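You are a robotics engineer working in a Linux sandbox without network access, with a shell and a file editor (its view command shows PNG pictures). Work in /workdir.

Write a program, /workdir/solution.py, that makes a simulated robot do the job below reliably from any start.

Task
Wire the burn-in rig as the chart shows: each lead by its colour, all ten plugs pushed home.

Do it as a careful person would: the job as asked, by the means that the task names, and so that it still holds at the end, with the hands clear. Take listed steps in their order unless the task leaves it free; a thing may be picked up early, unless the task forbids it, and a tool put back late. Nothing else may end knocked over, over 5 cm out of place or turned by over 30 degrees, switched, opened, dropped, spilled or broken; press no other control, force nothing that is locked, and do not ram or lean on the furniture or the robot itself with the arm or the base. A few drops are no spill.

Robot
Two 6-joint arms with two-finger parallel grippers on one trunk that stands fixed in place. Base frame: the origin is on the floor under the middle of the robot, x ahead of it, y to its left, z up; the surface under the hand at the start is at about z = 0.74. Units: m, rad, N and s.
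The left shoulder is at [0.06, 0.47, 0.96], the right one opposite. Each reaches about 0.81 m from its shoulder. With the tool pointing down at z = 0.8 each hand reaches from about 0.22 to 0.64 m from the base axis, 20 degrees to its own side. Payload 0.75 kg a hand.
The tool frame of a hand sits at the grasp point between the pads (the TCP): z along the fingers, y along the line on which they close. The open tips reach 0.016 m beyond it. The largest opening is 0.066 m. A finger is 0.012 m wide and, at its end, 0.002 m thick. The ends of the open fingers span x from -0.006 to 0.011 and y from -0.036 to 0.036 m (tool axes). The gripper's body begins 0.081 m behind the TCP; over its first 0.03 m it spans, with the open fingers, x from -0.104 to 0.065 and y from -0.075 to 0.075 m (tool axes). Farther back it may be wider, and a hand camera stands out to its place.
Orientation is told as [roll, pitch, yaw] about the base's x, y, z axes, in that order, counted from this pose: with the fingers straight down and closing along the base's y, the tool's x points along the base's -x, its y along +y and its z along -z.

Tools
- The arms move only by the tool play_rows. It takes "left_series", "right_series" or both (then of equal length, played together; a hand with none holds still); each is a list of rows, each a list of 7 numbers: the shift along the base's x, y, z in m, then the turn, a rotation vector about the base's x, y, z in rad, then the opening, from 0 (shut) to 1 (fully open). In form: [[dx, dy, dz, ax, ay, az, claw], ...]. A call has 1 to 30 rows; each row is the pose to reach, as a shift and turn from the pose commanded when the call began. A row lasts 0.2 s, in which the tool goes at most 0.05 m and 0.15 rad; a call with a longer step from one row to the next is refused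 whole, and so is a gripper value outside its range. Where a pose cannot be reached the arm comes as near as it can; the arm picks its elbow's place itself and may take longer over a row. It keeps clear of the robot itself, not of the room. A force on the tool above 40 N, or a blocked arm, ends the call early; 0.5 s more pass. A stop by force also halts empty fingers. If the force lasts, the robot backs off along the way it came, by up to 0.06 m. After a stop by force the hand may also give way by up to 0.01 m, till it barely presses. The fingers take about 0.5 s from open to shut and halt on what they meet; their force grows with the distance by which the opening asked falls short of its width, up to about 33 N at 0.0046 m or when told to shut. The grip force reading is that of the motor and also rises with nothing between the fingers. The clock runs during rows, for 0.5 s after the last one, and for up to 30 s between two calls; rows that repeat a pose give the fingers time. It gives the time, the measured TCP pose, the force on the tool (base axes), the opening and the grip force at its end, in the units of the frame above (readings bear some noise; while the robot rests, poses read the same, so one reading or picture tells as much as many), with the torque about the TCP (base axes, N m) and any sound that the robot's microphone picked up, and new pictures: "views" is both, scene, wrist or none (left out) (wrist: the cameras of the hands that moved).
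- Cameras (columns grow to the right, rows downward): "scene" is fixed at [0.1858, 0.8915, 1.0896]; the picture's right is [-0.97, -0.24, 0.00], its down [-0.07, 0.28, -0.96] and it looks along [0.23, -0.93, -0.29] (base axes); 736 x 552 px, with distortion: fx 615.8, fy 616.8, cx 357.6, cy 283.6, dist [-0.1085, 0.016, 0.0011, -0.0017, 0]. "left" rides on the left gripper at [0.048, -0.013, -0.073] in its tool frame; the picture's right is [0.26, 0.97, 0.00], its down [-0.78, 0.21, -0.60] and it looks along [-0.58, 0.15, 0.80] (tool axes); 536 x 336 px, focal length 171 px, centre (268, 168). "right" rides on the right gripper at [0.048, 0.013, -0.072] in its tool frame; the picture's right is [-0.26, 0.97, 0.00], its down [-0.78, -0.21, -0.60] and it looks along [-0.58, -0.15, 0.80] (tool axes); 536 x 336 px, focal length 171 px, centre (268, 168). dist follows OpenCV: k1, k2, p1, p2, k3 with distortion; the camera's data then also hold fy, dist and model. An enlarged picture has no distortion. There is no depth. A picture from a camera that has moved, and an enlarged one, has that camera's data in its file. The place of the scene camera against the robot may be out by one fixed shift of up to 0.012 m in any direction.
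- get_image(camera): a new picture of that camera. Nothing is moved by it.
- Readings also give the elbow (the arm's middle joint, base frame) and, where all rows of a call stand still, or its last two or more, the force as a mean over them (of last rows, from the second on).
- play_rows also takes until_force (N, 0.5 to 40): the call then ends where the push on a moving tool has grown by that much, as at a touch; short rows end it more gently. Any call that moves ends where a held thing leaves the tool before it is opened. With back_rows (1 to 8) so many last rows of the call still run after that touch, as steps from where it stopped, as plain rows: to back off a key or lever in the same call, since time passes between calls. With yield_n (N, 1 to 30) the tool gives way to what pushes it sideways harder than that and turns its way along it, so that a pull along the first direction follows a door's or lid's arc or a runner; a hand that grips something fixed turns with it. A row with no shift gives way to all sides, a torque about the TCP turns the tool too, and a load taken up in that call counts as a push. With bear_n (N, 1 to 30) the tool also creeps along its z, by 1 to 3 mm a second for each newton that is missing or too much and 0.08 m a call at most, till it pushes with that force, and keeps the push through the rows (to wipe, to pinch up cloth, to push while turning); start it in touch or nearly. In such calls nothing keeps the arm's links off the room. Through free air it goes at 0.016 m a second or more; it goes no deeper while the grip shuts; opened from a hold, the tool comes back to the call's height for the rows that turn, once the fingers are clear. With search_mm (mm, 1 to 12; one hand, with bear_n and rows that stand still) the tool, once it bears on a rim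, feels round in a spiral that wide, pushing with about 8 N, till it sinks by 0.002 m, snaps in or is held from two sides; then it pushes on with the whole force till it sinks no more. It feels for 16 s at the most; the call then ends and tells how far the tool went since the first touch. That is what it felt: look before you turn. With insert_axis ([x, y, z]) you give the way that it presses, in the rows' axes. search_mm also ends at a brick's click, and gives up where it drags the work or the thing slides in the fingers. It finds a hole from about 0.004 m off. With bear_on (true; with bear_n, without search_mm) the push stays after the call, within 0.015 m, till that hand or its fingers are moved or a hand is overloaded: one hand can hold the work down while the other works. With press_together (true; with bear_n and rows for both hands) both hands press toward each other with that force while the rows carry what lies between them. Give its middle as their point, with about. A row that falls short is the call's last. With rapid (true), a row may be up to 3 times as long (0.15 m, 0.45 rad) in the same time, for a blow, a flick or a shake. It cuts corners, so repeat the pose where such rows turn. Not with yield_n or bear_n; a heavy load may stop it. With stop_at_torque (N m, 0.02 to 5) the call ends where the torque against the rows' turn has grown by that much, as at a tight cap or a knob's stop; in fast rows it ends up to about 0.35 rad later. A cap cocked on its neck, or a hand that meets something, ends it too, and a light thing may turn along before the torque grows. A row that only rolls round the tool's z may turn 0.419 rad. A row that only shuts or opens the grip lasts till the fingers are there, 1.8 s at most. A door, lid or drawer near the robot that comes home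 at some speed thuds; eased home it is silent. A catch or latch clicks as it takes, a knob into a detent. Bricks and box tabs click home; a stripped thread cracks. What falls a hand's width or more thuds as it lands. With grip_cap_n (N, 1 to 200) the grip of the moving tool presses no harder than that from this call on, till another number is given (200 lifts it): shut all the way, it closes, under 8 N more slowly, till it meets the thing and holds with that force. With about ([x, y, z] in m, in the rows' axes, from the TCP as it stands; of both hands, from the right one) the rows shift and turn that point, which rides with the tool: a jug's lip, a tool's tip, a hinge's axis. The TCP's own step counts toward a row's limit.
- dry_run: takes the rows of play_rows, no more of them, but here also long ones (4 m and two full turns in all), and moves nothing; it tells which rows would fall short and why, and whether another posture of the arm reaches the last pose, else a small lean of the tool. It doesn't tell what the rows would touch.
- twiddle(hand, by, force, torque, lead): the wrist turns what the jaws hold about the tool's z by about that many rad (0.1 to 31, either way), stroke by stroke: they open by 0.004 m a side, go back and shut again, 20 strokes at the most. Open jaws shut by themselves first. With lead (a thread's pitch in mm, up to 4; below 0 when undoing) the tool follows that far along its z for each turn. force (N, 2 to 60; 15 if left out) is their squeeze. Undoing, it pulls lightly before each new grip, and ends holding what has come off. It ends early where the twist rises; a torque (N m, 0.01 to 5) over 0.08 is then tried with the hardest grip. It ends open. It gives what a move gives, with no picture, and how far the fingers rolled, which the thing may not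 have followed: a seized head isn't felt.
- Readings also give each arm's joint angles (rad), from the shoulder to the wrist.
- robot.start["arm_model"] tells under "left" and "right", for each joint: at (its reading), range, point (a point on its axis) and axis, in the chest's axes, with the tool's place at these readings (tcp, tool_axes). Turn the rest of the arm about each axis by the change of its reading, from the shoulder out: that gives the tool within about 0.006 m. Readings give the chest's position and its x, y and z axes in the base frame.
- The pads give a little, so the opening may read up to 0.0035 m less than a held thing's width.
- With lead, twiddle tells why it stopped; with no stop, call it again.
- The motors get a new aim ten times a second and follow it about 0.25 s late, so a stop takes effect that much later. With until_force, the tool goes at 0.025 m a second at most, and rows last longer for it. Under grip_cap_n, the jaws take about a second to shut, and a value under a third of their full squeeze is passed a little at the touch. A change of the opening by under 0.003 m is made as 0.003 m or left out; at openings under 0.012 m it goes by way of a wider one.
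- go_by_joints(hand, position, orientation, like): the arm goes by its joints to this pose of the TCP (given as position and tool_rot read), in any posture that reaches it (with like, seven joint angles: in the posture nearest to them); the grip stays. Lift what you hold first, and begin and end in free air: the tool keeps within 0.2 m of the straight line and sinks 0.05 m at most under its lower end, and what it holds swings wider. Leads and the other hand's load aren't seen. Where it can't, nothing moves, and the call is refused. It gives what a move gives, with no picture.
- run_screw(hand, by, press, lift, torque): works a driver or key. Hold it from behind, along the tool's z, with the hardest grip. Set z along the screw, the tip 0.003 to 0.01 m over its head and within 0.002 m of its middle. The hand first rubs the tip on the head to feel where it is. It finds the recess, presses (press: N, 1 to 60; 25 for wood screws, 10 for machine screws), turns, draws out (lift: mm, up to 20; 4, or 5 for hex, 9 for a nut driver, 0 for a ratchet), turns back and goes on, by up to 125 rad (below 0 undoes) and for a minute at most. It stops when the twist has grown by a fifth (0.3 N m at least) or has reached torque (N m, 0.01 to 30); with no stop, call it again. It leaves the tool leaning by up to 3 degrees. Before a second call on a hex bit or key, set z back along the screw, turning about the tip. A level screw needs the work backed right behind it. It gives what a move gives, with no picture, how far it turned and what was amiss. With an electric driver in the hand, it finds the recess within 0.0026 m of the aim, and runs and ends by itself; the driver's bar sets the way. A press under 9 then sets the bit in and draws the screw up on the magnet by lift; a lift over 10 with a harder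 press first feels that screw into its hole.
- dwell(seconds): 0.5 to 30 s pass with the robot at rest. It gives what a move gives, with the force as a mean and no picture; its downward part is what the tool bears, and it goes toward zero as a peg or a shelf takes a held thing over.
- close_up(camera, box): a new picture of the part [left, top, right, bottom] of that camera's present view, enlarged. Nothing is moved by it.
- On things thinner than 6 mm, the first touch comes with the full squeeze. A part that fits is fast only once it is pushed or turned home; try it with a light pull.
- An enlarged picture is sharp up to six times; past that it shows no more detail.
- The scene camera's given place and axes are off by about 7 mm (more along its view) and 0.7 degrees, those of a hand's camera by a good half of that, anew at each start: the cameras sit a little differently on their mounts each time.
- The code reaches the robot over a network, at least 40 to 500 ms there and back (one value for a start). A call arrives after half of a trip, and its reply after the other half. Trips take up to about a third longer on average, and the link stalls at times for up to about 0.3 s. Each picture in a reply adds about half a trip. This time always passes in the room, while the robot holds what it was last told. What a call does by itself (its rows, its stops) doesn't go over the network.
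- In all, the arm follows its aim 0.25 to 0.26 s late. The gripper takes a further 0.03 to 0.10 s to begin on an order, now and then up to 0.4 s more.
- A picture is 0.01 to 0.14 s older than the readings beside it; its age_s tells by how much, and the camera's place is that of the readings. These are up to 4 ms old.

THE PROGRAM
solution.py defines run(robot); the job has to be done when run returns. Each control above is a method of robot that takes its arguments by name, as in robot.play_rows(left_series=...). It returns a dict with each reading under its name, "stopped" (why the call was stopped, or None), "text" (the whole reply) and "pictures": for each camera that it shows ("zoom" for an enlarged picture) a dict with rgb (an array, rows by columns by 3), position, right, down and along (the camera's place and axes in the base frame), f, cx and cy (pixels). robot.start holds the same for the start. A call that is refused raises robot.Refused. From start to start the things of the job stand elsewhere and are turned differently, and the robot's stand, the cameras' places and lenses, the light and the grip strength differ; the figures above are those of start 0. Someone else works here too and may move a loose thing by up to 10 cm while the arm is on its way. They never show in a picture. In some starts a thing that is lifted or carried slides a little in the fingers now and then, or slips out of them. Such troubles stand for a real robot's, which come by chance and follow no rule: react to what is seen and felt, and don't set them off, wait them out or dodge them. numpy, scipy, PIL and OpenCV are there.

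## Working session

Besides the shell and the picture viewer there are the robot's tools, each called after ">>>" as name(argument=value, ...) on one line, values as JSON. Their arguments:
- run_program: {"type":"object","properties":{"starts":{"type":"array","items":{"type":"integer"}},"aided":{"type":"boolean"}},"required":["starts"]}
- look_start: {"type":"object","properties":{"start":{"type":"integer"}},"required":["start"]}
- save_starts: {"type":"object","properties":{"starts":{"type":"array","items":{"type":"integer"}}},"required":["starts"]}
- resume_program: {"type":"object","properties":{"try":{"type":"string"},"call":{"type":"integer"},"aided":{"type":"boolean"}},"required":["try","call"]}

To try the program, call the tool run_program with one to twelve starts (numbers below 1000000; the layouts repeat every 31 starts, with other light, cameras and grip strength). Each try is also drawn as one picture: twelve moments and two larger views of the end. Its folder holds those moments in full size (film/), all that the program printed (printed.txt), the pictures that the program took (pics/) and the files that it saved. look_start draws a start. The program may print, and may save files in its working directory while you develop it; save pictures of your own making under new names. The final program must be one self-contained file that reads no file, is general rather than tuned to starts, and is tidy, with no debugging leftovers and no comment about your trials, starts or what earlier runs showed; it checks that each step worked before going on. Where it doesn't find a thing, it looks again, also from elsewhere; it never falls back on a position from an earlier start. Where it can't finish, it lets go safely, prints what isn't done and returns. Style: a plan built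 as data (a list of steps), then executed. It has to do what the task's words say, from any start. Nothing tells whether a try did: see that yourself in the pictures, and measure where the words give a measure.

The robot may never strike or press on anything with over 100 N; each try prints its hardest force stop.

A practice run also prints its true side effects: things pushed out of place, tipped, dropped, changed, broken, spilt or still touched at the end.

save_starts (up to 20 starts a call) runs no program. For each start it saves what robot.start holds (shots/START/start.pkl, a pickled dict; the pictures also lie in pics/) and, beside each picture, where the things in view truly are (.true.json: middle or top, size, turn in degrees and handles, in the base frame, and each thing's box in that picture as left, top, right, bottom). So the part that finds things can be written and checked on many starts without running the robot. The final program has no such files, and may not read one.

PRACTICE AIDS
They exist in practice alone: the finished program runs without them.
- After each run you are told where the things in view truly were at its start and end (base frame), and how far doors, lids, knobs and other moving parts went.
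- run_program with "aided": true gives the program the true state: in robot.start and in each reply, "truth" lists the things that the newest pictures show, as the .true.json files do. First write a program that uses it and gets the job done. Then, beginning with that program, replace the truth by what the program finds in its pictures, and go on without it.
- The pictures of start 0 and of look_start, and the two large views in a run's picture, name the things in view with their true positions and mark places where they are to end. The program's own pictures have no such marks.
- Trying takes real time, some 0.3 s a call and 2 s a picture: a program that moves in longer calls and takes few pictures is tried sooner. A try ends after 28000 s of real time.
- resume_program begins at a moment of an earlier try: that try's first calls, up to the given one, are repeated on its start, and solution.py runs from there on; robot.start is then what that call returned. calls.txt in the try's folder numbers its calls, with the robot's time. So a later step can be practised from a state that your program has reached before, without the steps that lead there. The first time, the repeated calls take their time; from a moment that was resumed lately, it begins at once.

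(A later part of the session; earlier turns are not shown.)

```bash
cd /workdir && python tools/stat.py 055; python tools/final.py cache/final_b.py; wc cache/final_b.py
```

```text
8 1148s  y>S1:r(4.7)S<thud>d+ y>DB:r(2.6)r(6.2)d+ w>PDC:d+ b>S2:d+ w>SDC:d+ b>DD:r(5.5)d+ g>S4:rd+ r>S3:r(19.8)d+ r>DA:r(5.7)d^xd+ g>DC:r(20.3)d+
96 1147s  r>S3:r(19.6)d+ y>DB:r(20.0)d+ y>S1:d+ w>PDC:d+ w>SDC:d+ r>DA:d+ b>S2:rd+ b>DD:d+ g>DC:r(19.6)d+ g>S4:r(19.6)r(5.9)d+
105 1266s  b>S2:r(6.1)d+ r>S3:r(2.2)r(5.8)d+ y>DB:d+ b>DD:d+ y>S1:rd+ r>DA:d+ w>SDC:?T(1.8)d+ w>PDC:d+ g>S4:rd+ g>DC:rd+
149 1029s  y>S1:r(6.1)d+ b>DD:d+ b>S2:d+ y>DB:r(5.8)d+ g>DC:r(5.8)d+ w>SDC:d+ w>PDC:r(4.2)d+ r>S3:rd+ r>DA:d+ g>S4:rd+
1027 1050s  w>PDC:rd+ y>S1:r(6.1)d+ w>SDC:d+ b>DD:d+ b>S2:d+ y>DB:r(5.4)d+ r>DA:d+ r>S3:r(6.5)d+ g>S4:rd+ g>DC:d+
2008 1303s  b>DD:rd+ y>S1:r(5.5)d+ w>SDC:d+ b>S2:d+ y>DB:r(2.2)d+ w>PDC:d+ r>DA:d+ r>S3:d+ g>S4:r(6.0)rdn+ g>DC:rd+
unused def run 1938
undefined set()
1949 lines
  1948  12549 100909 cache/final_b.py
```

View /workdir/runs/055_start1027/film.png

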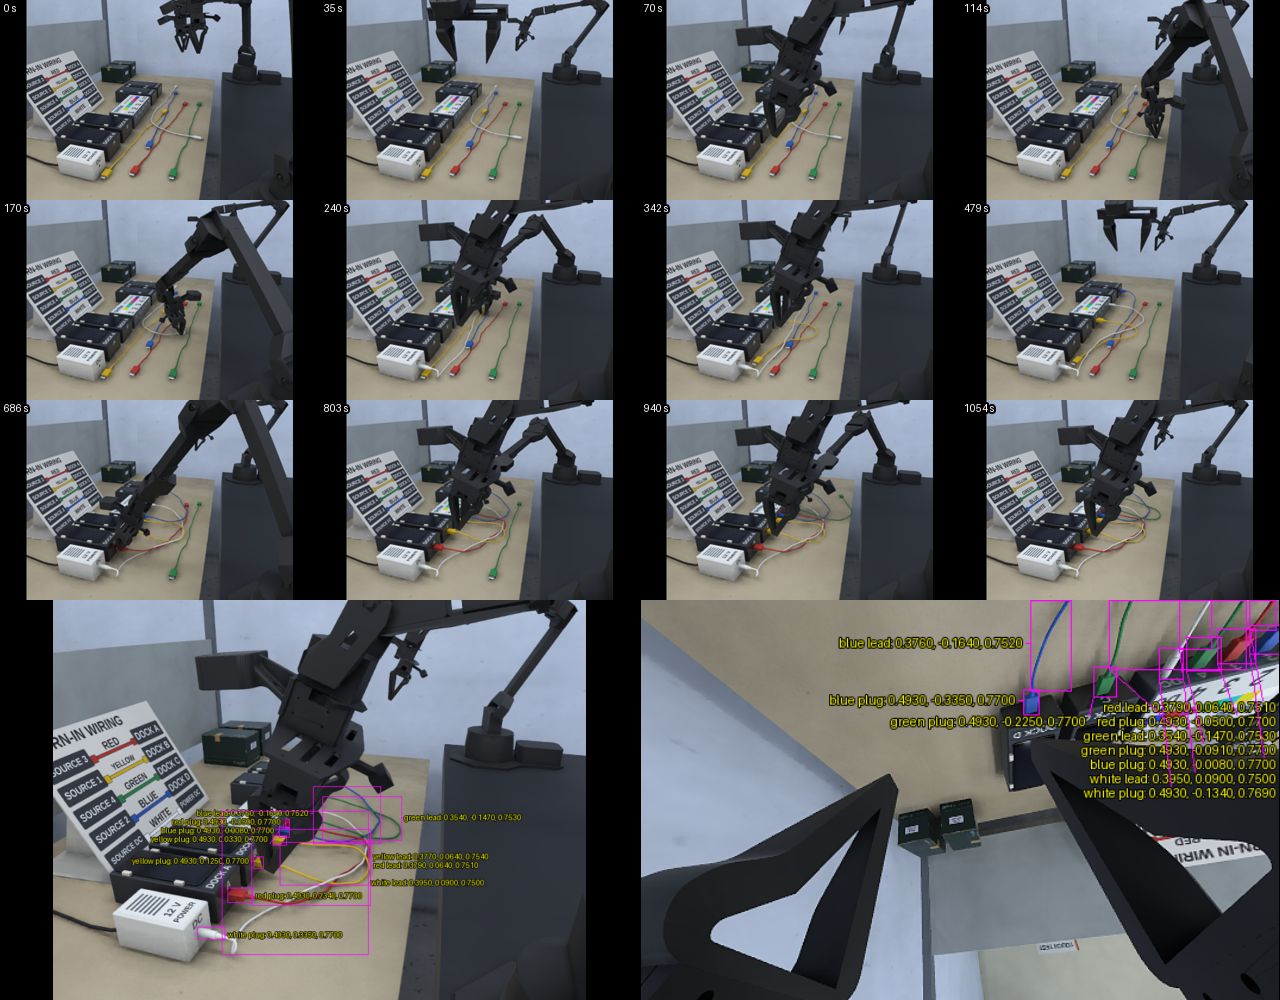

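```bash
cd /workdir && grep -n -B10 -A12 "HEARD.*thud" runs/055_start8/trace.txt | cut -c1-260; cat runs/055_start8/printed.txt | tail -5; grep -n "SDC\|SOURCE DC" runs/055_start105/trace.txt | head; 
```

```text
119-  90 #56 bend 0.05
120-  90 #56 place 12.74 ([-90. -75. 6.] -45.00)
121-  96 #58 close 0.90 [ 0.8 0.4 -0. ] 5.32 0.00 0.00 0.00
122-  96 #58 grip (right relay 39.00 0.20 0 0.43 12.00 8.50) 14.00 4.11
123-  96 #58 GRIP [ -13. -114.5 5.3] -84.08 0.00 0.00 (right relay 39.00 0.20 0 0.43 12.00 8.50)
124-  96 #58 bend 0.05
125-  96 #58 place 12.73 ([-90. -75. 6.] -45.00)
126- 114 #58 lowered [-0.9 1.2 0.8 3. -5.5 2.7]
127- 118 #58 gripped 4.70 2.75 [-1.8 0.7 -0. 6.7 -3.5 1. ]
128- 127 #58 STOP stopped in row 11 (right hand): the held thing left the tool; the commanded pose is now the measured one
129: 127 #58 HEARD thud
130- 127 #58 laid 0.00 [-97.1 20.4 60.9 16.4 9.5 671.9]
131- 130 #58 TRY yellow SOURCE 1
132- 133 #78 sight 0.87 [-0.1 -0.1 0.2 -0.1 -0.2 0.3]
133- 133 #78 spot yellow 1.00 0.99 [-110. -130.4 5.5] 270.00 0.00 0.00
134- 133 #78 grip (left direct 14.00 0.45 0.00 0.00 12.00 8.50) 0.08 8.50
135- 142 #81 close 0.99 [-0.2 1.1 -1.5] 4.03 0.00 0.00 0.00
136- 142 #81 grip (left direct 14.00 0.45 0.00 0.00 12.00 8.50) -1.92 7.03
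137- 142 #81 GRIP [-110.3 -115.3 4. ] -89.79 0.00 0.00 (left direct 14.00 0.45 0.00 0.00 12.00 8.50)
138- 158 #81 lowered [-0.6 -0.8 1.9 0.2 0.7 -1.1]
139- 160 #81 gripped 18.70 0.00 [-0.3 -1.5 2.3 -3.9 -1.5 1.4]
140- 173 #97 sight 0.81 [-0.2 -0.3 -0.2 0.2 0.9 1.8]
141- 173 #98 held 0.97 [-0.3 -0.2 0. 6.9 4.8 -1.4]
10 of 10 plugs are home.
49:  90 #49 label SOURCE DC (0.92 0.86) SOURCE 1 (0.92 0.23)
50:  90 #49 label POWER DC (0.95 0.96) SOURCE DC (0.15 0.96)
67:  90 #50 label SOURCE DC (0.93 0.97) SOURCE 1 (0.93 0.20)
68:  90 #50 label POWER DC (0.96 0.97) SOURCE DC (0.10 0.97)
87:  94 #52 label SOURCE DC (0.92 0.92) SOURCE 1 (0.92 0.25)
88:  94 #52 label POWER DC (0.93 0.95) SOURCE DC (0.15 0.95)
106:  94 #53 label SOURCE DC (0.93 0.97) SOURCE 1 (0.93 0.23)
107:  94 #53 label POWER DC (0.94 0.96) SOURCE DC (0.13 0.96)
377: 744 #403 TRY white SOURCE DC
398: 805 #433 TRY white SOURCE DC
```

```bash
cd /workdir && cat src/a_base.py src/b_rig.py
```

```text
"""Wire the burn-in rig as its chart shows.

Each hand's camera finds the rig by the print on its boxes, which also tells how the arm misreads itself.  The robot
then reads the chart, finds the plugs, and takes one after another to its socket; a plug that lies badly is first laid
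somewhere better.  A plug counts as home once it has been heard to snap in and has afterwards been seen in its socket.
"""
import collections
import functools
import itertools
import math
import re  # DEV

import cv2
import numpy as np
from scipy.spatial.transform import Rotation

MM = 0.001
TABLE = 0.74
X, Y, Z = np.eye(3)
trace = lambda *a: None  # DEV


# ---------------------------------------------------------------- poses

def unit(v):
    return v / np.maximum(np.linalg.norm(v, axis=-1, keepdims=True), 1e-12)


def turn(vector):
    return cv2.Rodrigues(np.asarray(vector, float))[0]


def turn_of(matrix):
    return Rotation.from_matrix(matrix).as_rotvec()


def pose(place=(0, 0, 0), axes=None):
    out = np.eye(4)
    out[:3, 3] = place
    if axes is not None:
        out[:3, :3] = axes
    return out


def inverse(frame):
    return pose(-frame[:3, :3].T @ frame[:3, 3], frame[:3, :3].T)


def carry(frame, points):
    return np.asarray(points, float) @ frame[:3, :3].T + frame[:3, 3]


def shifted(frame, shift):
    return pose(frame[:3, 3] + shift, frame[:3, :3])


def slide(shift):
    return np.r_[shift, 0, 0, 0]


def nudged(frame, step, pivot=None):
    """The frame shifted by step[:3] and turned by step[3:] about the pivot (its own origin if none)."""
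    pivot = frame[:3, 3] if pivot is None else pivot
    spin = turn(step[3:])
    return pose(pivot + spin @ (frame[:3, 3] - pivot) + step[:3], spin @ frame[:3, :3])


def step_between(start, end, pivot=None):
    """The step for which nudged(start, step, pivot) is end."""
    pivot = start[:3, 3] if pivot is None else pivot
    spin = end[:3, :3] @ start[:3, :3].T
    return np.r_[end[:3, 3] - pivot - spin @ (start[:3, 3] - pivot), turn_of(spin)]


def tool_axes(heading, lean=0.0):
    """Fingers down, the camera looking along the heading, the tips leaning that way."""
    return turn(heading * Z) @ turn(-lean * Y) @ np.diag([-1.0, 1.0, -1.0])


def heading_of(vector):
    return math.atan2(vector[1], vector[0])


def wrapped(angle):
    return (angle + math.pi) % (2 * math.pi) - math.pi


# ---------------------------------------------------------------- pictures

class Picture:
    """One image with its lens; points are given in the camera's own axes."""

    def __init__(self, data):
        self.rgb = np.asarray(data['rgb'], np.float32)
        self.grey = self.rgb.mean(2)
        self.focal = float(data['f'])
        self.centre = np.array([data['cx'], data['cy']], float) - 0.5
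        self.size = np.array(self.grey.shape[::-1])
        axes = np.array([data['right'], data['down'], data['along']], float).T
        self.stated = pose(data['position'], Rotation.from_matrix(axes).as_matrix())

    def pixels(self, points):
        return points[..., :2] / np.maximum(points[..., 2:], 1e-3) * self.focal + self.centre

    def rays(self, pixels):
        flat = (np.asarray(pixels, float) - self.centre) / self.focal
        return np.concatenate([flat, np.ones_like(flat[..., :1])], -1)

    def shows(self, points, margin=0.0):
        pixels = self.pixels(points)
        return (points[..., 2] > 0.02) & ((pixels >= margin) & (pixels <= self.size - 1 - margin)).all(-1)


def sample(image, pixels):
    pixels = np.asarray(pixels, np.float32)
    return cv2.remap(image, pixels[..., 0], pixels[..., 1], cv2.INTER_LINEAR, borderMode=cv2.BORDER_REPLICATE)


def flattened(picture, camera, corner, across, down, size):
    """The picture redrawn on the plane corner + column * across + row * down, and where it covers it."""
    lens = np.array([[picture.focal, 0, picture.centre[0]], [0, picture.focal, picture.centre[1]], [0, 0, 1]])
    warp = lens @ camera[:3, :3].T @ np.c_[across, down, corner - camera[:3, 3]]
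    image = cv2.warpPerspective(picture.rgb, warp, size, flags=cv2.INTER_LINEAR | cv2.WARP_INVERSE_MAP)
    seen = cv2.warpPerspective(np.ones(picture.grey.shape, np.uint8), warp, size,
                               flags=cv2.INTER_NEAREST | cv2.WARP_INVERSE_MAP)
    depth = warp[2, 0] * np.arange(size[0]) + warp[2, 1] * np.arange(size[1])[:, None] + warp[2, 2]
    seen = (seen > 0) & (depth > 0)
    return image * seen[..., None], seen


def nearest_edges(image, pixels, normals, reach, least):
    """How far along each normal the image rises most steeply, and whether it rises by at least that much."""
    steps = np.arange(-int(reach) - 2, int(reach) + 3, dtype=float)
    line = pixels[:, None] + normals[:, None] * steps[:, None]
    side = normals[:, None, ::-1] * [0.7, -0.7]
    profile = (sample(image, line - side) + sample(image, line) + sample(image, line + side)) / 3
    rise = profile[:, 2:] - profile[:, :-2]
    peak = (rise[:, 1:-1] >= rise[:, :-2]) & (rise[:, 1:-1] >= rise[:, 2:])
    best = np.argmax(np.where(peak, rise[:, 1:-1], 0) / (1 + (steps[2:-2] / (reach + 0.5)) ** 2), 1)
    rows = np.arange(len(best))
    before, top, after = rise[rows, best], rise[rows, best + 1], rise[rows, best + 2]
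    fraction = 0.5 * (before - after) / np.minimum(before - 2 * top + after, -1e-6)
    return steps[2:-2][best] + np.clip(fraction, -0.5, 0.5), peak[rows, best] & (top > least)


def fit_camera(prior, pivot, spread, measure, reaches, guess=None):
    """Refine the camera's pose against a model until the model's edges lie on the picture's.

    measure(camera, reach) yields (picture, model points, normals, offsets, weights).  spread is the prior's
    information matrix about the pivot.  Returns the pose, the information that the pictures gave, and the
    number of edge points that agree.
    """
    camera, gained, agreeing = prior if guess is None else guess, np.zeros((6, 6)), 0
    for reach in reaches:
        slopes, misses, weights, widths = [], [], [], []
        for picture, points, normals, offsets, weight in measure(camera, reach):
            local = carry(inverse(camera), points)
            scale = picture.focal / local[:, 2]
            pull = np.c_[normals, -(normals * local[:, :2]).sum(1) / local[:, 2]] * scale[:, None] @ camera[:3, :3].T
            slopes.append(-np.c_[pull, np.cross(points - pivot, pull)])
            misses.append(offsets)
            weights.append(weight / (0.3 ** 2 + (0.15 * MM * scale) ** 2))
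            widths.append(np.maximum(0.8, 0.35 * reach * scale))
        if not slopes:
            return prior, np.zeros((6, 6)), 0
        slopes, misses, weights, widths = map(np.concatenate, (slopes, misses, weights, widths))
        moved, step = step_between(prior, camera, pivot), np.zeros(6)
        for _ in range(5):
            left = (misses - slopes @ step) / widths
            trust = weights / (1 + left ** 2) ** 2
            gained = slopes.T @ (slopes * trust[:, None])
            step = np.linalg.solve(gained + spread, slopes.T @ (trust * misses) - spread @ moved)
        camera, agreeing = nudged(camera, step, pivot), int((abs(left) < 1).sum())
    return camera, gained, agreeing


def likely_poses(picture, camera, pivot, doubt, points, grain, agreement, keep=3):
    """Camera poses within the doubt that suit the picture best, tried in steps of about `grain` pixels."""
    pixels = picture.pixels(carry(inverse(camera), points))
    root = np.linalg.cholesky(doubt)
    slopes = np.stack([(picture.pixels(carry(inverse(nudged(camera, 0.01 * step, pivot)), points)) - pixels).ravel()
                       for step in root.T]) / 0.01
    modes, sizes, _ = np.linalg.svd(slopes / math.sqrt(len(points)), full_matrices=False)
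    counts = np.minimum(2.5 * sizes[:4] / (1.5 * grain), [15, 15, 3, 1]).round().astype(int)
    grids = [np.linspace(-2.5, 2.5, 2 * count + 1) if count else [0.0] for count in counts]
    trials = np.stack(np.meshgrid(*grids), -1).reshape(-1, 4) @ modes[:, :4].T
    score = agreement(pixels + (trials @ slopes).reshape(len(trials), -1, 2), grain) - 0.004 * (trials ** 2).sum(1)
    return [nudged(camera, root @ trials[index], pivot) for index in np.argsort(-score)[:keep]]
from a_base import *
# ---------------------------------------------------------------- the rig and its print

# Outlines of the printed type, 100 units high; a second loop is a hole.
TYPE = {
    '1': '-8,50 -32,34 -32,18 -9,32 -9,-35 -33,-35 -33,-50 33,-50 33,-35 11,-35 11,50',
    '2': '20,45 10,49 -5,50 -19,46 -29,35 -33,22 -15,21 -9,33 2,35 11,31 14,21 11,13 5,6 -17,-13 -28,-26 -34,-37 '
         '-34,-50 34,-50 34,-34 -11,-34 -4,-23 23,0 31,13 33,25 29,38',
    '3': '-12,49 -26,40 -33,24 -15,23 -10,32 0,35 10,32 14,23 12,14 5,9 -9,8 -9,-6 5,-7 13,-12 16,-21 11,-32 0,-35 '
         '-11,-32 -17,-21 -35,-22 -29,-37 -18,-47 0,-50 14,-48 26,-42 34,-30 35,-19 31,-8 23,-2 13,1 27,9 32,21 '
         '30,35 24,43 14,48 2,50',
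    '4': '4,50 -38,-14 -38,-29 7,-29 7,-50 26,-50 26,-29 38,-29 38,-15 26,-15 26,50 | 7,31 7,-15 -22,-15',
    'A': '-12,50 -48,-50 -28,-50 -19,-25 19,-25 28,-50 48,-50 12,50 | 0,33 14,-9 -14,-9',
    'B': '-44,50 -44,-50 8,-50 26,-46 38,-38 44,-24 41,-10 34,-3 21,2 33,9 38,22 35,36 25,46 5,50 | '
         '-23,-7 8,-7 18,-10 23,-21 19,-30 7,-34 -23,-34 | -23,34 3,34 14,31 18,21 14,12 5,9 -23,9',
    'C': '20,47 1,50 -19,46 -34,35 -42,21 -45,1 -42,-21 -33,-37 -17,-47 1,-50 20,-47 35,-39 46,-23 29,-17 20,-29 '
         '2,-34 -12,-30 -21,-20 -25,0 -22,18 -13,30 1,34 18,30 27,19 45,24 35,40',
    'D': '-44,50 -44,-50 0,-50 16,-46 28,-39 38,-27 43,-10 43,12 39,25 32,36 20,44 8,48 -6,50 | '
         '-24,34 -6,34 9,30 18,22 23,9 23,-8 19,-19 12,-28 -2,-34 -24,-34',
    'E': '-40,50 -40,-50 40,-50 40,-34 -20,-34 -20,-7 32,-7 32,9 -20,9 -20,34 37,34 37,50',
    'K': '-45,50 -45,-50 -24,-50 -24,-13 -13,-5 22,-50 46,-50 1,8 42,50 19,50 -24,5 -24,50',
    'O': '-18,47 -34,38 -44,24 -48,1 -44,-22 -35,-37 -20,-47 0,-50 18,-47 33,-39 43,-25 48,-1 45,20 36,36 21,46 '
         '0,50 | 0,34 14,30 23,21 28,1 24,-19 15,-30 0,-34 -15,-30 -24,-19 -28,0 -24,20 -15,30',
    'P': '-41,50 -41,-50 -21,-50 -21,-15 8,-15 24,-11 35,-2 41,17 37,33 27,45 6,50 | '
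         '-21,34 4,34 16,30 20,18 16,5 4,1 -21,1',
    'R': '-43,50 -43,-50 -23,-50 -23,-11 0,-11 23,-50 45,-50 19,-8 34,1 42,19 38,35 27,46 7,50 | '
         '-23,34 5,34 17,30 21,20 17,9 6,5 -23,5',
    'S': '-16,48 -29,42 -37,26 -35,12 -26,2 -10,-4 12,-10 20,-17 19,-28 11,-33 -2,-34 -14,-30 -21,-20 -40,-24 '
         '-32,-41 -18,-48 0,-50 18,-48 32,-40 40,-24 37,-9 26,2 -11,13 -17,22 -12,32 0,35 12,32 19,24 37,27 '
         '30,41 17,48 0,50',
    'U': '-42,50 -42,-14 -37,-33 -24,-45 -1,-50 23,-45 37,-33 42,-14 42,50 22,50 22,-12 16,-28 0,-34 -16,-28 '
         '-22,-12 -22,50',
    'W': '-66,50 -43,-50 -18,-50 0,27 18,-50 43,-50 66,50 47,50 30,-30 11,50 -11,50 -30,-30 -47,50',
}

# The rig's frame lies on the table under socket 3: x into the boxes, y along them to the left, z up.
SOCKETS = {'POWER DC': 385, 'DOCK A': 285, 'DOCK B': 175, 'SOURCE 1': 84, 'SOURCE 2': 42, 'SOURCE 3': 0,
           'SOURCE 4': -42, 'SOURCE DC': -84, 'DOCK C': -175, 'DOCK D': -285}
SOCKET_HEIGHT = 28 * MM
RIG_TOP = 58.3 * MM
RIG_ENDS = (-330 * MM, 420 * MM)
TABLE_EDGE = -289 * MM
COLOUR_BAR = ((220, 210, 40), (50, 200, 210), (50, 190, 60), (210, 60, 200), (220, 60, 55), (60, 70, 215))


def socket_place(name):
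    return np.array([0, SOCKETS[name] * MM, SOCKET_HEIGHT])


def glyph(letter, right, up, height):
    return [np.array([point.split(',') for point in loop.split()], float) * height / 100 + [right, up]
            for loop in TYPE[letter].split('|')]


def oblong(right, up, width, height):
    return np.array([[-1, -1], [1, -1], [1, 1], [-1, 1]]) * [width / 2, height / 2] + [right, up]


def disc(right, up, diameter):
    angles = np.linspace(0, 2 * math.pi, 24, endpoint=False)
    return np.c_[np.cos(angles), np.sin(angles)] * diameter / 2 + [right, up]


def rig_marks():
    """All print as (face, loops, light on dark?, stroke width), in mm to the right and up as it is read."""
    marks = []

    def write(face, letters, light):
        for letter, right, up, height in letters:
            height *= {'C': 1.03, 'O': 1.03, '3': 1.005, 'D': 0.985, 'K': 1.025}.get(letter, 1)
            marks.append((face, glyph(letter, right, up, height), light, 0.18 * height))

    for name, place in SOCKETS.items():
        box, label = name.split()
        at, light = -place, box != 'POWER'
        if label == 'DC':
            write('front', [('D', at - 6.75, 46, 13.65), ('C', at + 6.95, 46, 13.65)], light)
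            marks.append(('rim', [disc(at, 28, 8.1), disc(at, 28, 6.3)], True, 0.9) if light else
                         ('rim', [disc(at, 28, 6.8)], False, 3.0))
        else:
            nudge = {'1': 0.15, '2': -0.3, '3': -0.3, 'A': -0.2, 'C': -0.1}.get(label, 0)
            write('front', [(label, at + nudge, 46.05, 13.85)], light)
            marks.append(('rim', [oblong(at, 28, 16.9, 7.3), oblong(at, 28, 15.0, 5.3)], True, 0.9))
        if box == 'DOCK':
            first = -28.7 if label in 'ABC' else -28.8
            offsets = (0, 13.2, 26.75, 40.1, {'A': 57.1, 'B': 57.6, 'C': 57.45, 'D': 57.65}[label])
            write('top', [(c, at + first + o, 16.1, 12.65) for c, o in zip('DOCK' + label, offsets)], True)
        elif box == 'POWER':
            write('top', [(c, at + o, 19.4, 9.0) for c, o in zip('POWER', (-20.1, -10.9, 0.15, 10.85, 19.9))], False)
            marks += [('top', [oblong(at, 58.35 + 7.7 * i, 42.1, 3.2)], False, 3.2) for i in range(7)]
        elif label == 'DC':
            write('top', [('D', at - 8.7, 22.6, 16.95), ('C', at + 8.55, 22.6, 16.95)], False)
        else:
            nudge = {'1': 0.45, '2': -0.4, '3': -0.5}.get(label, 0)
            write('top', [(label, at + nudge, 22.65, 24.5)], False)
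    marks.append(('top', [oblong(0, 54.7, 210.2, 99.3)], True, 4.0))
    return marks


def on_face(face, flat):
    flat = np.asarray(flat, float) * MM
    right, up = flat[..., 0], flat[..., 1]
    if face == 'top':
        return np.stack([up, -right, np.full_like(up, RIG_TOP)], -1)
    return np.stack([np.full_like(up, -0.45 * MM if face == 'rim' else 0), -right, up], -1)


def rig_edges():
    """Points on the print's edges, their directions (the light side to the left) and stroke widths."""
    points, tangents, strokes = [], [], []
    for face, loops, light, stroke in rig_marks():
        for index, loop in enumerate(loops):
            if (cv2.contourArea(loop.astype(np.float32), True) > 0) != ((index == 0) == light):
                loop = loop[::-1]
            for start, end in zip(loop, np.roll(loop, -1, 0)):
                count = max(1, round(np.linalg.norm(end - start) / max(1.2, stroke * 0.7)))
                points.append(on_face(face, start + (end - start) * ((np.arange(count) + 0.5) / count)[:, None]))
                tangents += [unit(on_face(face, end) - on_face(face, start))] * count
                strokes += [stroke * MM] * count
    return np.concatenate(points), np.array(tangents), np.array(strokes)


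RIG_EDGES = rig_edges()


def rig_lines(picture, camera, free):
    """The print's edge points that a picture shows: their numbers, pixels, normals and stroke widths in pixels."""
    points, tangents, strokes = RIG_EDGES
    outward = np.where(points[:, 2:] < RIG_TOP - MM, -X, Z)
    local = carry(inverse(camera), points)
    chosen = np.flatnonzero(free & ((unit(camera[:3, 3] - points) * outward).sum(1) > 0.12) & picture.shows(local, 4))
    local, tangents = local[chosen], tangents[chosen]
    pixels = picture.pixels(local)
    normals = unit(picture.pixels(local + 0.1 * MM * tangents @ camera[:3, :3]) - pixels)[:, ::-1] * [1, -1]
    inward = np.cross(outward[chosen], tangents) * strokes[chosen, None]
    return chosen, pixels, normals, ((picture.pixels(local + inward @ camera[:3, :3]) - pixels) * normals).sum(1)


def measure_rig(pictures, camera, reach, unhidden):
    points, free = RIG_EDGES[0], unhidden.copy()
    for picture in sorted(pictures, key=lambda p: -p.focal):
        chosen, pixels, normals, widths = rig_lines(picture, camera, free)
        if not len(chosen):
            continue
        free[chosen] = False
        span = max(1.5, reach * picture.focal / np.median(carry(inverse(camera), points[chosen])[:, 2]))
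        offsets, found = nearest_edges(picture.grey, pixels, normals, span, 14)
        found &= widths > 1.0
        weights = np.clip(widths[found] / 3, 0, 1) ** 2 * 0.3
        yield picture, points[chosen[found]], normals[found], offsets[found], weights


def sight_rig(pictures, camera, pivot, doubt, unhidden):
    """The camera's pose from the rig's print, the information in it, and the share of the print that agrees."""
    spread, picture = np.linalg.inv(doubt), pictures[-1]
    chosen, _, normals, widths = rig_lines(picture, camera, unhidden)
    kept = np.flatnonzero(widths > 1.3)
    if len(kept) < 40:
        return camera, np.zeros((6, 6)), 0.0
    kept = kept[::1 + len(kept) // 250]
    points, normals, widths = RIG_EDGES[0][chosen[kept]], normals[kept], widths[kept]

    def agreement(pixels, blur):
        smooth = cv2.GaussianBlur(picture.grey, (0, 0), blur)
        across = normals * np.minimum(widths / 2, 2 * blur)[:, None]
        return np.clip(sample(smooth, pixels + across) - sample(smooth, pixels - across), -40, 40).mean(1) / 40

    blur = max(0.7, np.median(widths) / 3)
    guesses = likely_poses(picture, camera, pivot, doubt, points, blur, agreement)
    fits = [fit_camera(camera, pivot, spread, lambda c, reach: measure_rig(pictures, c, reach, unhidden),
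                       np.array([3, 2, 1.3, 0.8, 0.5]) * MM, guess) for guess in guesses]
    camera, information, _ = max(fits, key=lambda fit: fit[2])
    share = agreement(picture.pixels(carry(inverse(camera), points))[None], 0.7)[0]
    return camera, information, share


def source_label(scale):
    """The source's top as it looks from above, with x up and y to the left."""
    image = np.full((int(120 * scale * 4), int(230 * scale * 4), 3), 60, np.uint8)

    def paint(loops, colour):
        cv2.fillPoly(image, [np.int32((loop * [1, -1] + [115, 115]) * scale * 4) for loop in loops], colour)

    paint([oblong(0, 55, 210, 100)], (220, 220, 220))
    for index, colour in enumerate(COLOUR_BAR):
        paint([oblong(-55 + 27.5 * index, 57.7, 27.5, 18)], colour)
    for face, loops, light, _ in rig_marks():
        if face == 'top' and not light and abs(loops[0][:, 0]).max() < 105:
            paint(loops, (60, 60, 60))
    return cv2.resize(image, None, fx=0.25, fy=0.25, interpolation=cv2.INTER_AREA).astype(np.float32)


def search_rig(picture, camera):
    """The rig's rough pose in the base frame from the label on the source, and how well it matches."""
    cell, best = 2 * MM, (-1.0, None)
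    label = source_label(MM / cell)
    for heading in np.radians(np.arange(-24, 25, 2.0)):
        axes = turn(heading * Z)
        corner = np.array([0.5, 0, TABLE + RIG_TOP]) + axes @ [0.3, 0.42, 0]
        image, _ = flattened(picture, camera, corner, -cell * axes[:, 1], -cell * axes[:, 0], (420, 260))
        score = cv2.matchTemplate(image, label, cv2.TM_CCOEFF_NORMED)
        row, column = np.unravel_index(np.argmax(np.nan_to_num(score)), score.shape)
        if score[row, column] > best[0]:
            place = corner - axes @ [(row - 0.5) * cell + 115 * MM, (column - 0.5) * cell + 115 * MM, RIG_TOP]
            best = float(score[row, column]), pose(place, axes)
    return best[1], best[0]
```

```bash
cd /workdir && cat src/d_hand.py src/fb_chart.py; sed -n 1,24p src/c_arm.py; sed -n 74,270p src/c_arm.py
```

```text
from c_arm import *
# ---------------------------------------------------------------- the fingers in the picture

# A finger's outline as its camera sees it: forward edge, tip, rear edge.  Tool axes, y outward from the pad, mm.
FINGER_OUTLINE = np.array([[-23.5, 6.3, -45], [-0.7, -0.2, 16], [9.2, 0.25, 17.4], [17.8, 23.2, -30]])


def finger_edges(gap):
    """Points on both fingers' outlines, their directions, and a point inside the finger for each."""
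    points, tangents, cores = [], [], []
    for side in (1, -1):
        corners = (FINGER_OUTLINE * MM + gap / 2 * Y) * [1, side, 1]
        for start, end, count in zip(corners, corners[1:], (24, 6, 24)):
            points.append(start + (end - start) * np.linspace(0.1, 0.9, count)[:, None])
            tangents += [unit(end - start)] * count
            cores += [corners.mean(0)] * count
    return np.concatenate(points), np.array(tangents), np.array(cores)


def finger_lines(picture, seat, gap):
    points, tangents, cores = finger_edges(gap)
    pixels, ahead, inside = (picture.pixels(carry(inverse(seat), p)) for p in (points, points + MM * tangents, cores))
    normals = unit(ahead - pixels)[:, ::-1] * [1, -1]
    return points, pixels, normals * np.sign((normals * (pixels - inside)).sum(1))[:, None]


def measure_fingers(views, seat, reach):
    for picture, gap in views:
        points, pixels, normals = finger_lines(picture, seat, gap)
        offsets, found = nearest_edges(picture.grey, pixels, normals, max(1.5, reach * picture.focal / 0.08), 25)
        found &= picture.shows(carry(inverse(seat), points), 3)
        yield picture, points[found], normals[found], offsets[found], np.full(found.sum(), 0.3)


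def find_seat(views, stated):
    """Where the camera truly sits on the tool, from pictures of the fingers against the table."""
    shifts = np.mgrid[-14:15:2, -14:15:2, -14:15:2].reshape(3, -1).T * MM
    score = np.zeros(len(shifts))
    for picture, gap in views:
        points, _, normals = finger_lines(picture, stated, gap)
        pixels = picture.pixels(carry(inverse(stated), points - shifts[:, None]))
        smooth = cv2.GaussianBlur(picture.grey, (0, 0), 1.5)
        score += np.clip(sample(smooth, pixels + 3 * normals) - sample(smooth, pixels - 3 * normals), 0, 80).sum(1)
    seat = shifted(stated, shifts[np.argmax(score)])
    return fit_camera(seat, seat[:3, 3], np.diag(ARM_SPREAD[9:] ** -2.0),
                      lambda camera, reach: measure_fingers(views, camera, reach), np.array([2.5, 1.5, 1, 0.7]) * MM)


def finger_bounds(height):
    """A finger's cross-section so far above its tip: front and rear x, and inner and outer y from its pad."""
    return -0.7 * MM - 0.375 * height, 9.2 * MM + 0.2 * height, 0.1 * height, 2 * MM + 0.46 * height


def past_fingers(seat, gap, local):
    """Which of the far points, given in the camera's axes, can be seen past the fingers."""
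    x, y, z = carry(seat, unit(local)[:, None] * np.arange(30, 115, 4)[:, None] * MM).T
    height, margin = 16.5 * MM - z, 2.5 * MM
    front, rear, inner, outer = finger_bounds(height)
    y = abs(y) - gap / 2
    return ~((height > -margin) & (x > front - margin) & (x < rear + margin)
             & (y > inner - margin) & (y < outer + margin)).any(0)
from f_find import *
# ---------------------------------------------------------------- the chart

# Where the labels' print lies: across in lengths of a line from its left end, and down in rows from the line.
LABEL_MIDDLES = (-0.36, 1.365)
LABEL_FACE = np.stack(np.meshgrid(np.linspace(-0.34, 0.34, 230), np.linspace(-0.44, 0.12, 52)), -1)
CHART_OUTLINE = np.array([(across, down) for across in (-0.85, 1.85) for down in (-0.9, 4.6)])


def word_pattern(ink):
    """The inked part of an image at a standard size, scaled so that patterns can be compared by their product."""
    left, top, width, height = cv2.boundingRect(np.uint8(ink > 0.5))
    pattern = cv2.GaussianBlur(cv2.resize(ink[top:top + height, left:left + width], (64, 24)), (0, 0), 1.2)
    return unit((pattern - pattern.mean(1, keepdims=True)).ravel())


def printed(word):
    ink, right = np.zeros((110, 110 * len(word) + 60), np.float32), 5
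    for letter in word:
        loops = glyph(letter, 0, 0, 100)
        cv2.fillPoly(ink, [np.int32(loop * [1, -1] + [right - loops[0][:, 0].min(), 55]) for loop in loops], 1)
        right += np.ptp(loops[0][:, 0]) + 13
    return word_pattern(ink)


def read_label(face):
    """The socket that a label names, or None."""
    low, high = np.percentile(face, [25, 97])
    ink = np.clip((face - low) / max(high - low, 20), 0, 1)
    columns = np.flatnonzero((ink > 0.5).sum(0) > 2)
    if len(columns) < 60:
        return None
    space = np.argmax(np.diff(columns))
    words = [word_pattern(ink[:, first:last + 1]) for first, last in (columns[[0, space]], columns[[space + 1, -1]])]
    likeness = {name: np.array([printed(word) @ seen for word, seen in zip(name.split(), words)]) for name in SOCKETS}
    second, best = sorted(likeness, key=lambda name: likeness[name].sum())[-2:]
    trace('label', best, tuple(likeness[best]), second, tuple(likeness[second]))  # DEV
    return best if likeness[best].min() > 0.6 and (likeness[best] - likeness[second]).sum() > 0.08 else None


def drawn_lines(strength):
    """The left and right ends of the largest long patches in a colour's map."""
    _, marks, stats, _ = cv2.connectedComponentsWithStats(np.uint8(strength > 0.5))
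    areas = stats[1:, cv2.CC_STAT_AREA]
    for mark in [index + 1 for index in np.argsort(-areas)[:4] if areas[index] > 100]:
        pixels = np.argwhere(marks == mark)[:, ::-1].astype(float)
        middle = pixels.mean(0)
        normal, way = np.linalg.eigh(np.cov(pixels.T))[1].T
        way = way * np.sign(way[0])
        along, across = (pixels - middle) @ way, (pixels - middle) @ normal
        core = along[abs(across) < 1.5]
        if len(core) and 5 * np.ptp(across) < np.ptp(core) < 12 * np.ptp(across):
            yield middle + np.outer([core.min() - 0.5, core.max() + 0.5], way)


def chart_layouts(picture):
    """The ways that the chart may lie in a hand's picture: the colours of its rows, and a map from it to pixels.

    The chart is found by its coloured lines.  The white one, which is hard to see, takes the row that they leave.
    """
    image = np.ascontiguousarray(picture.rgb[::-1, ::-1])
    palest = image.min(2)
    maps = colour_maps(image / np.median(image[palest >= np.percentile(palest, 90)], 0))
    choices = [[(colour, ends) for ends in drawn_lines(maps[colour])] for colour in TINTS if colour != 'white']
    for lines, gap in itertools.product(itertools.product(*choices), range(len(TINTS))):
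        colours, ends = zip(*sorted(lines, key=lambda line: line[1][:, 1].sum()))
        grid = np.array([(end, row) for row in range(len(TINTS)) if row != gap for end in (0, 1)], float)
        pixels = picture.size - 1 - np.concatenate(ends)
        warp = cv2.findHomography(grid, pixels)[0]
        if warp is not None and abs(cv2.perspectiveTransform(grid[None], warp) - pixels).max() < 2:
            yield colours[:gap] + ('white',) + colours[gap:], warp


def chart_labels(picture, colours, warp):
    """The sockets that the chart names, as {(colour, end of its line): socket}."""
    labels, brightness = {}, picture.rgb.max(2)
    for (row, colour), end in itertools.product(enumerate(colours), (0, 1)):
        pixels = cv2.perspectiveTransform(LABEL_FACE + [LABEL_MIDDLES[end], row], warp)
        if ((pixels > 0) & (pixels < picture.size)).all():
            labels[colour, end] = read_label(sample(brightness, pixels))
    return {place: socket for place, socket in labels.items() if socket}
from b_rig import *
# ---------------------------------------------------------------- arms

JOINTS = [0, 1, 3, 4, 5, 6]
FULL_GAP = 66 * MM
# What is unknown of an arm: six joint offsets, a shift of its readings, and the seat of its camera.
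ARM_SPREAD = np.r_[0.025, 0.012, 0.012, 0.06, 0.04, 0.06, [1.5 * MM] * 3, [6 * MM] * 3, [0.008] * 3]
# The joints' stiffness in N m to the radian, and how far the first may lag before the arm counts as blocked.
STIFFNESS = np.array([74, 200, 200, 25, 47, 15])
LONGEST_LAG = 0.114
SIGHTING_NOISE = np.diag([(0.3 * MM) ** 2] * 3 + [0.002 ** 2] * 3)


def loosened(information, times=1):
    """The information that is left once the noise of a sighting is allowed for."""
    return np.linalg.solve(np.eye(6) + information @ SIGHTING_NOISE * times, information)


def twists(axes, points, pivot):
    """The steps about the pivot that unit turns about these lines make, as columns."""
    return np.c_[np.cross(axes, pivot - points), axes].T


class Arm:

    @property
    def camera(self):
        return self.tool @ self.seat

    def wrist(self, tool):
        """The wrist's place from the shoulder, for a pose of the tool in the base frame."""
        return carry(tool @ inverse(self.flange), self.points[4]) - self.points[1]

    def leashed(self, goal):
        """A goal in the base frame, drawn toward the shoulder as far as keeps the elbow bent."""
        wrist = self.wrist(goal)
        return shifted(goal, -unit(wrist) * max(0, np.linalg.norm(wrist) - self.span + 18 * MM))

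    def joints_for(self, target, exact=True, slack=0.04):
        """What the joints read when the tool is at the target (or, if not exact, stretched toward it), or None."""
        wanted = shifted(inverse(self.base) @ target, -self.errors[6:9])
        goal = self.leashed(wanted)
        if exact and not np.allclose(goal, wanted):
            return None
        bearing = heading_of(self.wrist(goal))
        joints = self.zero.copy()
        joints[0] += (bearing - heading_of(self.points[4] - self.points[1])) * self.axes[0, 2]
        joints[5] = wrapped(heading_of(goal[:3, 1]) - math.pi / 2 - bearing) * self.sign
        for _ in range(30):
            axes, points, tool = self.chain(joints)
            miss = step_between(tool, goal)
            if abs(miss).max() < 2e-5:
                inside = (joints > self.limits[:, 0] + slack) & (joints < self.limits[:, 1] - slack)
                return joints - self.errors[:6] if inside.all() else None
            slopes = twists(axes, points, tool[:3, 3])
            step = np.linalg.solve(slopes.T @ slopes + 1e-5 * np.eye(6), slopes.T @ miss)
            joints += step / max(1.0, abs(step).max() / 0.4)
        return None

    def play(self, commands, rest=1, **options):
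        """Run through the commanded poses and stay at the last one for some rows; False if it was stopped."""
        commands = list(commands) + commands[-1:] * rest
        for first in range(0, len(commands), 20):
            part = commands[first:first + 20]
            rows = [[*map(float, step_between(self.command, command)), self.opening / FULL_GAP] for command in part]
            self.take(self.robot.play_rows(**{self.side + '_series': rows}, **options))
            self.command = part[-1]
            if self.reply['stopped'] or any('out of reach' in key for key in self.reply):
                self.command = self.read
                return False
        return True

    def line(self, start, end, pace):
        step = step_between(start, end)
        count = max(1, math.ceil(np.linalg.norm(step[:3]) / pace), math.ceil(np.linalg.norm(step[3:]) / 0.13))
        return [nudged(start, step * (row + 1) / count) for row in range(count)]

    def travel(self, *targets, rise=0.0, pace=0.04, **options):
        """Rise, then go through the targets on straight lines, turning the way that the joints allow."""
        self.command = nudged(self.command, 0.3 * step_between(self.command, self.read))
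        commands, start = self.line(self.command, shifted(self.command, max(0, rise) * Z), pace), self.joints
        for target in targets:
            end = self.joints_for(target, exact=False)
            if end is None:
                return False
            origin, goal = commands[-1][:3, 3], self.chain(end)[2][:3, 3]
            count = 1 + int(abs(end - start).max() / 1.5)
            for part in np.arange(1, count + 1) / count:
                axes = self.chain(start + (end - start) * part)[2][:3, :3]
                commands += self.line(commands[-1], pose(origin + (goal - origin) * part, axes), pace)
            start = end
        return self.play([self.leashed(command) for command in commands], rest=2, **options)

    def shift(self, step, pace=0.02, **options):
        """Move the commanded pose by a step in the rig's frame."""
        change = (np.reshape(step, (2, 3)) @ self.base[:3, :3]).ravel()
        return self.play(self.line(self.command, nudged(self.command, change), pace), **options)

    def settle(self, target, within=1.0 * MM, tries=4):
        """Correct the command until the soft joints have brought the tool to the target, unless it meets something."""
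        for _ in range(tries):
            miss = step_between(self.tool, target)
            if np.linalg.norm(miss[:3]) < within and np.linalg.norm(miss[3:]) < within / 0.06:
                return True
            if not self.shift(0.85 * miss) or np.linalg.norm(self.force) > 20:
                return False
        return False

    def push(self, pushes, in_line):
        """Push along the rig's x with one (force, rocking turn) after another while in_line(); whether it snapped.

        A plain shift of the command would press mostly sideways, as the arm is far stiffer along itself than across.
        So each joint is strained by its share of the force, which is eased where the first joint would lag too far.
        """
        ahead, across = self.base[0, :3], -self.sign * self.base[1, :3]
        start, command, joints = self.read, self.command, self.joints
        axes, points, tool = self.chain(joints)
        slopes = twists(axes, points, tool[:3, 3])
        trim, advance, snapped = np.zeros(6), np.zeros(3), False
        for force, rock in pushes:
            rock = rock @ self.base[:3, :3]
            motion = np.linalg.solve(slopes, np.r_[advance + np.cross(16 * MM * ahead, rock), rock])
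            for ease in np.arange(0, 30, 0.5):
                wanted = (force - 0.6 * ease) * ahead + (2 + 0.4 * ease) * across
                strain = (slide(wanted) + trim) @ slopes / STIFFNESS
                goal = self.chain(joints + motion + strain)[2] @ inverse(tool) @ command
                if abs(heading_of(self.wrist(goal)) - heading_of(self.wrist(self.read))) < LONGEST_LAG:
                    break
            going = self.play(self.line(self.command, goal, 0.012), rest=3)
            moved, snapped = step_between(start, self.read), self.heard_snap
            trace('push', force, ease, moved / MM, self.force, trim, self.gap / MM, self.reply.get('heard'), str(self.reply['stopped'])[26:70])  # DEV
            if not going:
                return snapped
            advance = ahead * (moved[:3] @ ahead)
            trim += np.r_[0.3 * (wanted + self.force), 4 * (rock - moved[3:])]
            if snapped or not in_line():
                break
        self.play(self.line(self.command, shifted(command, advance), 0.015))
        return snapped or self.heard_snap

    def grip(self, gap):
        self.opening = gap
        return self.play([self.command], rest=4)

    def look(self):
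        reply = self.robot.get_image(camera=self.side)
        return Picture(reply['pictures'][self.side])

    def zoom(self, points):
        """An enlarged picture of the part of the wide one that holds the points."""
        lens = self.lens
        pixels = np.clip(lens.pixels(carry(inverse(self.camera), points)), 0, lens.size)
        low, high = pixels.min(0) - 4, pixels.max(0) + 4
        half = lens.size / 2 * np.clip(((high - low) / lens.size).max(), 1 / 6, 1)
        middle = np.clip((low + high) / 2, half, lens.size - half)
        reply = self.robot.close_up(camera=self.side, box=[*map(float, middle - half), *map(float, middle + half)])
        return Picture(reply['pictures']['zoom'])


class Calibration:
    """Where the rig stands and how each arm misreads itself, fitted to all sightings of the rig's print."""

    def __init__(self, arms):
        self.arms, self.sightings = arms, []
        self.values = np.zeros(4 + len(arms) * len(ARM_SPREAD))
        self.prior = np.diag(np.r_[1, 1, 3 * MM, 1, np.tile(ARM_SPREAD, len(arms))] ** -2.0)
        self.pull = np.zeros(len(self.values))
        self.covariance = np.linalg.inv(self.prior)
        self.spread_out()

    def columns(self, arm):
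        return 4 + len(ARM_SPREAD) * self.arms.index(arm) + np.arange(len(ARM_SPREAD))

    def spread_out(self):
        for arm in self.arms:
            arm.base = inverse(pose(self.values[:3] + TABLE * Z, turn(self.values[3] * Z)))
            arm.errors = self.values[self.columns(arm)]

    def place_rig(self, rig):
        self.values[:4] = [*rig[:2, 3], 0, heading_of(rig[:3, 0])]
        self.spread_out()

    def predict(self, arm, joints, read, pivot):
        """The camera's pose, and how it moves about the pivot with each unknown."""
        tool = arm.true_tool(joints, read)
        camera, spin = tool @ arm.seat, arm.base[:3, :3]
        axes, points, _ = arm.chain(joints + arm.errors[:6])
        slopes = np.zeros((6, len(self.values)))
        slopes[:3, :3], slopes[:, 3:4] = -spin, twists(-Z[None], np.zeros(3), pivot)
        slopes[:, self.columns(arm)] = np.c_[
            twists(axes @ spin.T, carry(arm.base, points), pivot), np.r_[spin, np.zeros((3, 3))],
            np.r_[tool[:3, :3], np.zeros((3, 3))], twists(tool[:3, :3].T, camera[:3, 3], pivot)]
        return camera, slopes

    def doubt(self, arm, pivot):
        slopes = self.predict(arm, arm.joints, arm.read, pivot)[1]
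        return slopes @ self.covariance @ slopes.T + SIGHTING_NOISE

    def add_sighting(self, arm, camera, information, pivot):
        self.sightings.append((arm, arm.joints, arm.read, camera, loosened(information), pivot))
        self.refit()

    def add_seat(self, arm, seat, information):
        columns = self.columns(arm)[9:]
        self.prior[np.ix_(columns, columns)] += information
        self.pull[columns] += information @ step_between(arm.stated_seat, seat)
        self.refit()

    def refit(self):
        for _ in range(3):
            normal, push = self.prior.copy(), self.pull - self.prior @ self.values
            for arm, joints, read, seen, information, pivot in self.sightings:
                camera, slopes = self.predict(arm, joints, read, pivot)
                miss = step_between(camera, seen, pivot)
                weight = information / (1 + miss @ information @ miss / 30)
                normal += slopes.T @ weight @ slopes
                push += slopes.T @ weight @ miss
            self.covariance = np.linalg.inv(normal)
            self.values += self.covariance @ push
            self.spread_out()
```

```bash
cd /workdir && python tools/final.py solution.py && cmp solution.py cache/final_b.py && grep -n -i "DEV\|trace\|open(\|pickle\|hack\|probe" solution.py; sed -n 1,20p solution.py; tail -62 solution.py
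```

```text
unused def run 1938
undefined set()
1949 lines
"""Wire the burn-in rig as its chart shows.

Each hand's camera finds the rig by the print on its boxes, which also tells how the arm misreads itself.  The robot
then reads the chart, finds the plugs, and takes one after another to its socket; a plug that lies badly is first laid
somewhere better.  A plug counts as home once it has been heard to snap in and has afterwards been seen in its socket.
"""
import collections
import functools
import itertools
import math

import cv2
import numpy as np
from scipy.spatial.transform import Rotation

MM = 0.001
TABLE = 0.74
X, Y, Z = np.eye(3)


            errand.tried_places.append(place)
            errand.failed_grips.clear()
        return False


# ---------------------------------------------------------------- the plan

Step = collections.namedtuple('Step', 'text action arguments vital')
ROUNDS = 3


def preparing_steps(job):
    steps = [Step(f'move the {arm.side} arm aside', job.park, (arm,), True) for arm in job.arms]
    for arm in job.arms:
        steps += [Step(f'find the {arm.side} camera on its hand', job.find_camera, (arm,), True),
                  Step(f'find the rig with the {arm.side} hand', job.find_rig, (arm,), True),
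                  Step(f'look over the {arm.side} half of the table', job.survey, (arm,), True)]
    return steps + [Step('read the chart', job.read_chart, (job.arms[1],), True),
                    Step('find all plugs', job.complete_survey, (), False)]


def wiring_steps(job):
    """Put in the plugs that are not home, then look at every socket."""
    steps = [Step(f'plug the {colour} lead into {socket}', job.plug_in, (colour, socket, plug and plug.middle), False)
             for colour, socket, plug in job.open_work()]
    colours = {socket: colour for colour, sockets in job.chart.items() for socket in sockets}
    steps += [Step(f'see the {colours[socket]} plug home in {socket}', job.check, (colours[socket], socket), False)
              for socket in SOCKETS]
    return steps


def leaving_steps(job):
    return [Step(f'clear the {arm.side} hand', job.withdraw, (arm,), False) for arm in job.arms]


def execute(robot, steps):
    """Carry out the steps, up to the first vital one that fails; the texts of those that failed."""
    failures = []
    for step in steps:
        try:
            done = step.action(*step.arguments)
        except robot.Refused as refusal:
            print(f'Refused while trying to {step.text}: {refusal}')
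            return failures + [step.text]
        if not done:
            failures.append(step.text)
            if step.vital:
                break
    return failures


def run(robot):
    job = Job(robot)
    failures = execute(robot, preparing_steps(job))
    for _ in range(ROUNDS if job.chart else 0):
        failures = execute(robot, wiring_steps(job))
        if not failures:
            break
    failures += execute(robot, leaving_steps(job))
    for text in failures:
        print('Not done:', text)
    print(f'{len(job.seated)} of {len(SOCKETS)} plugs are home.')
```

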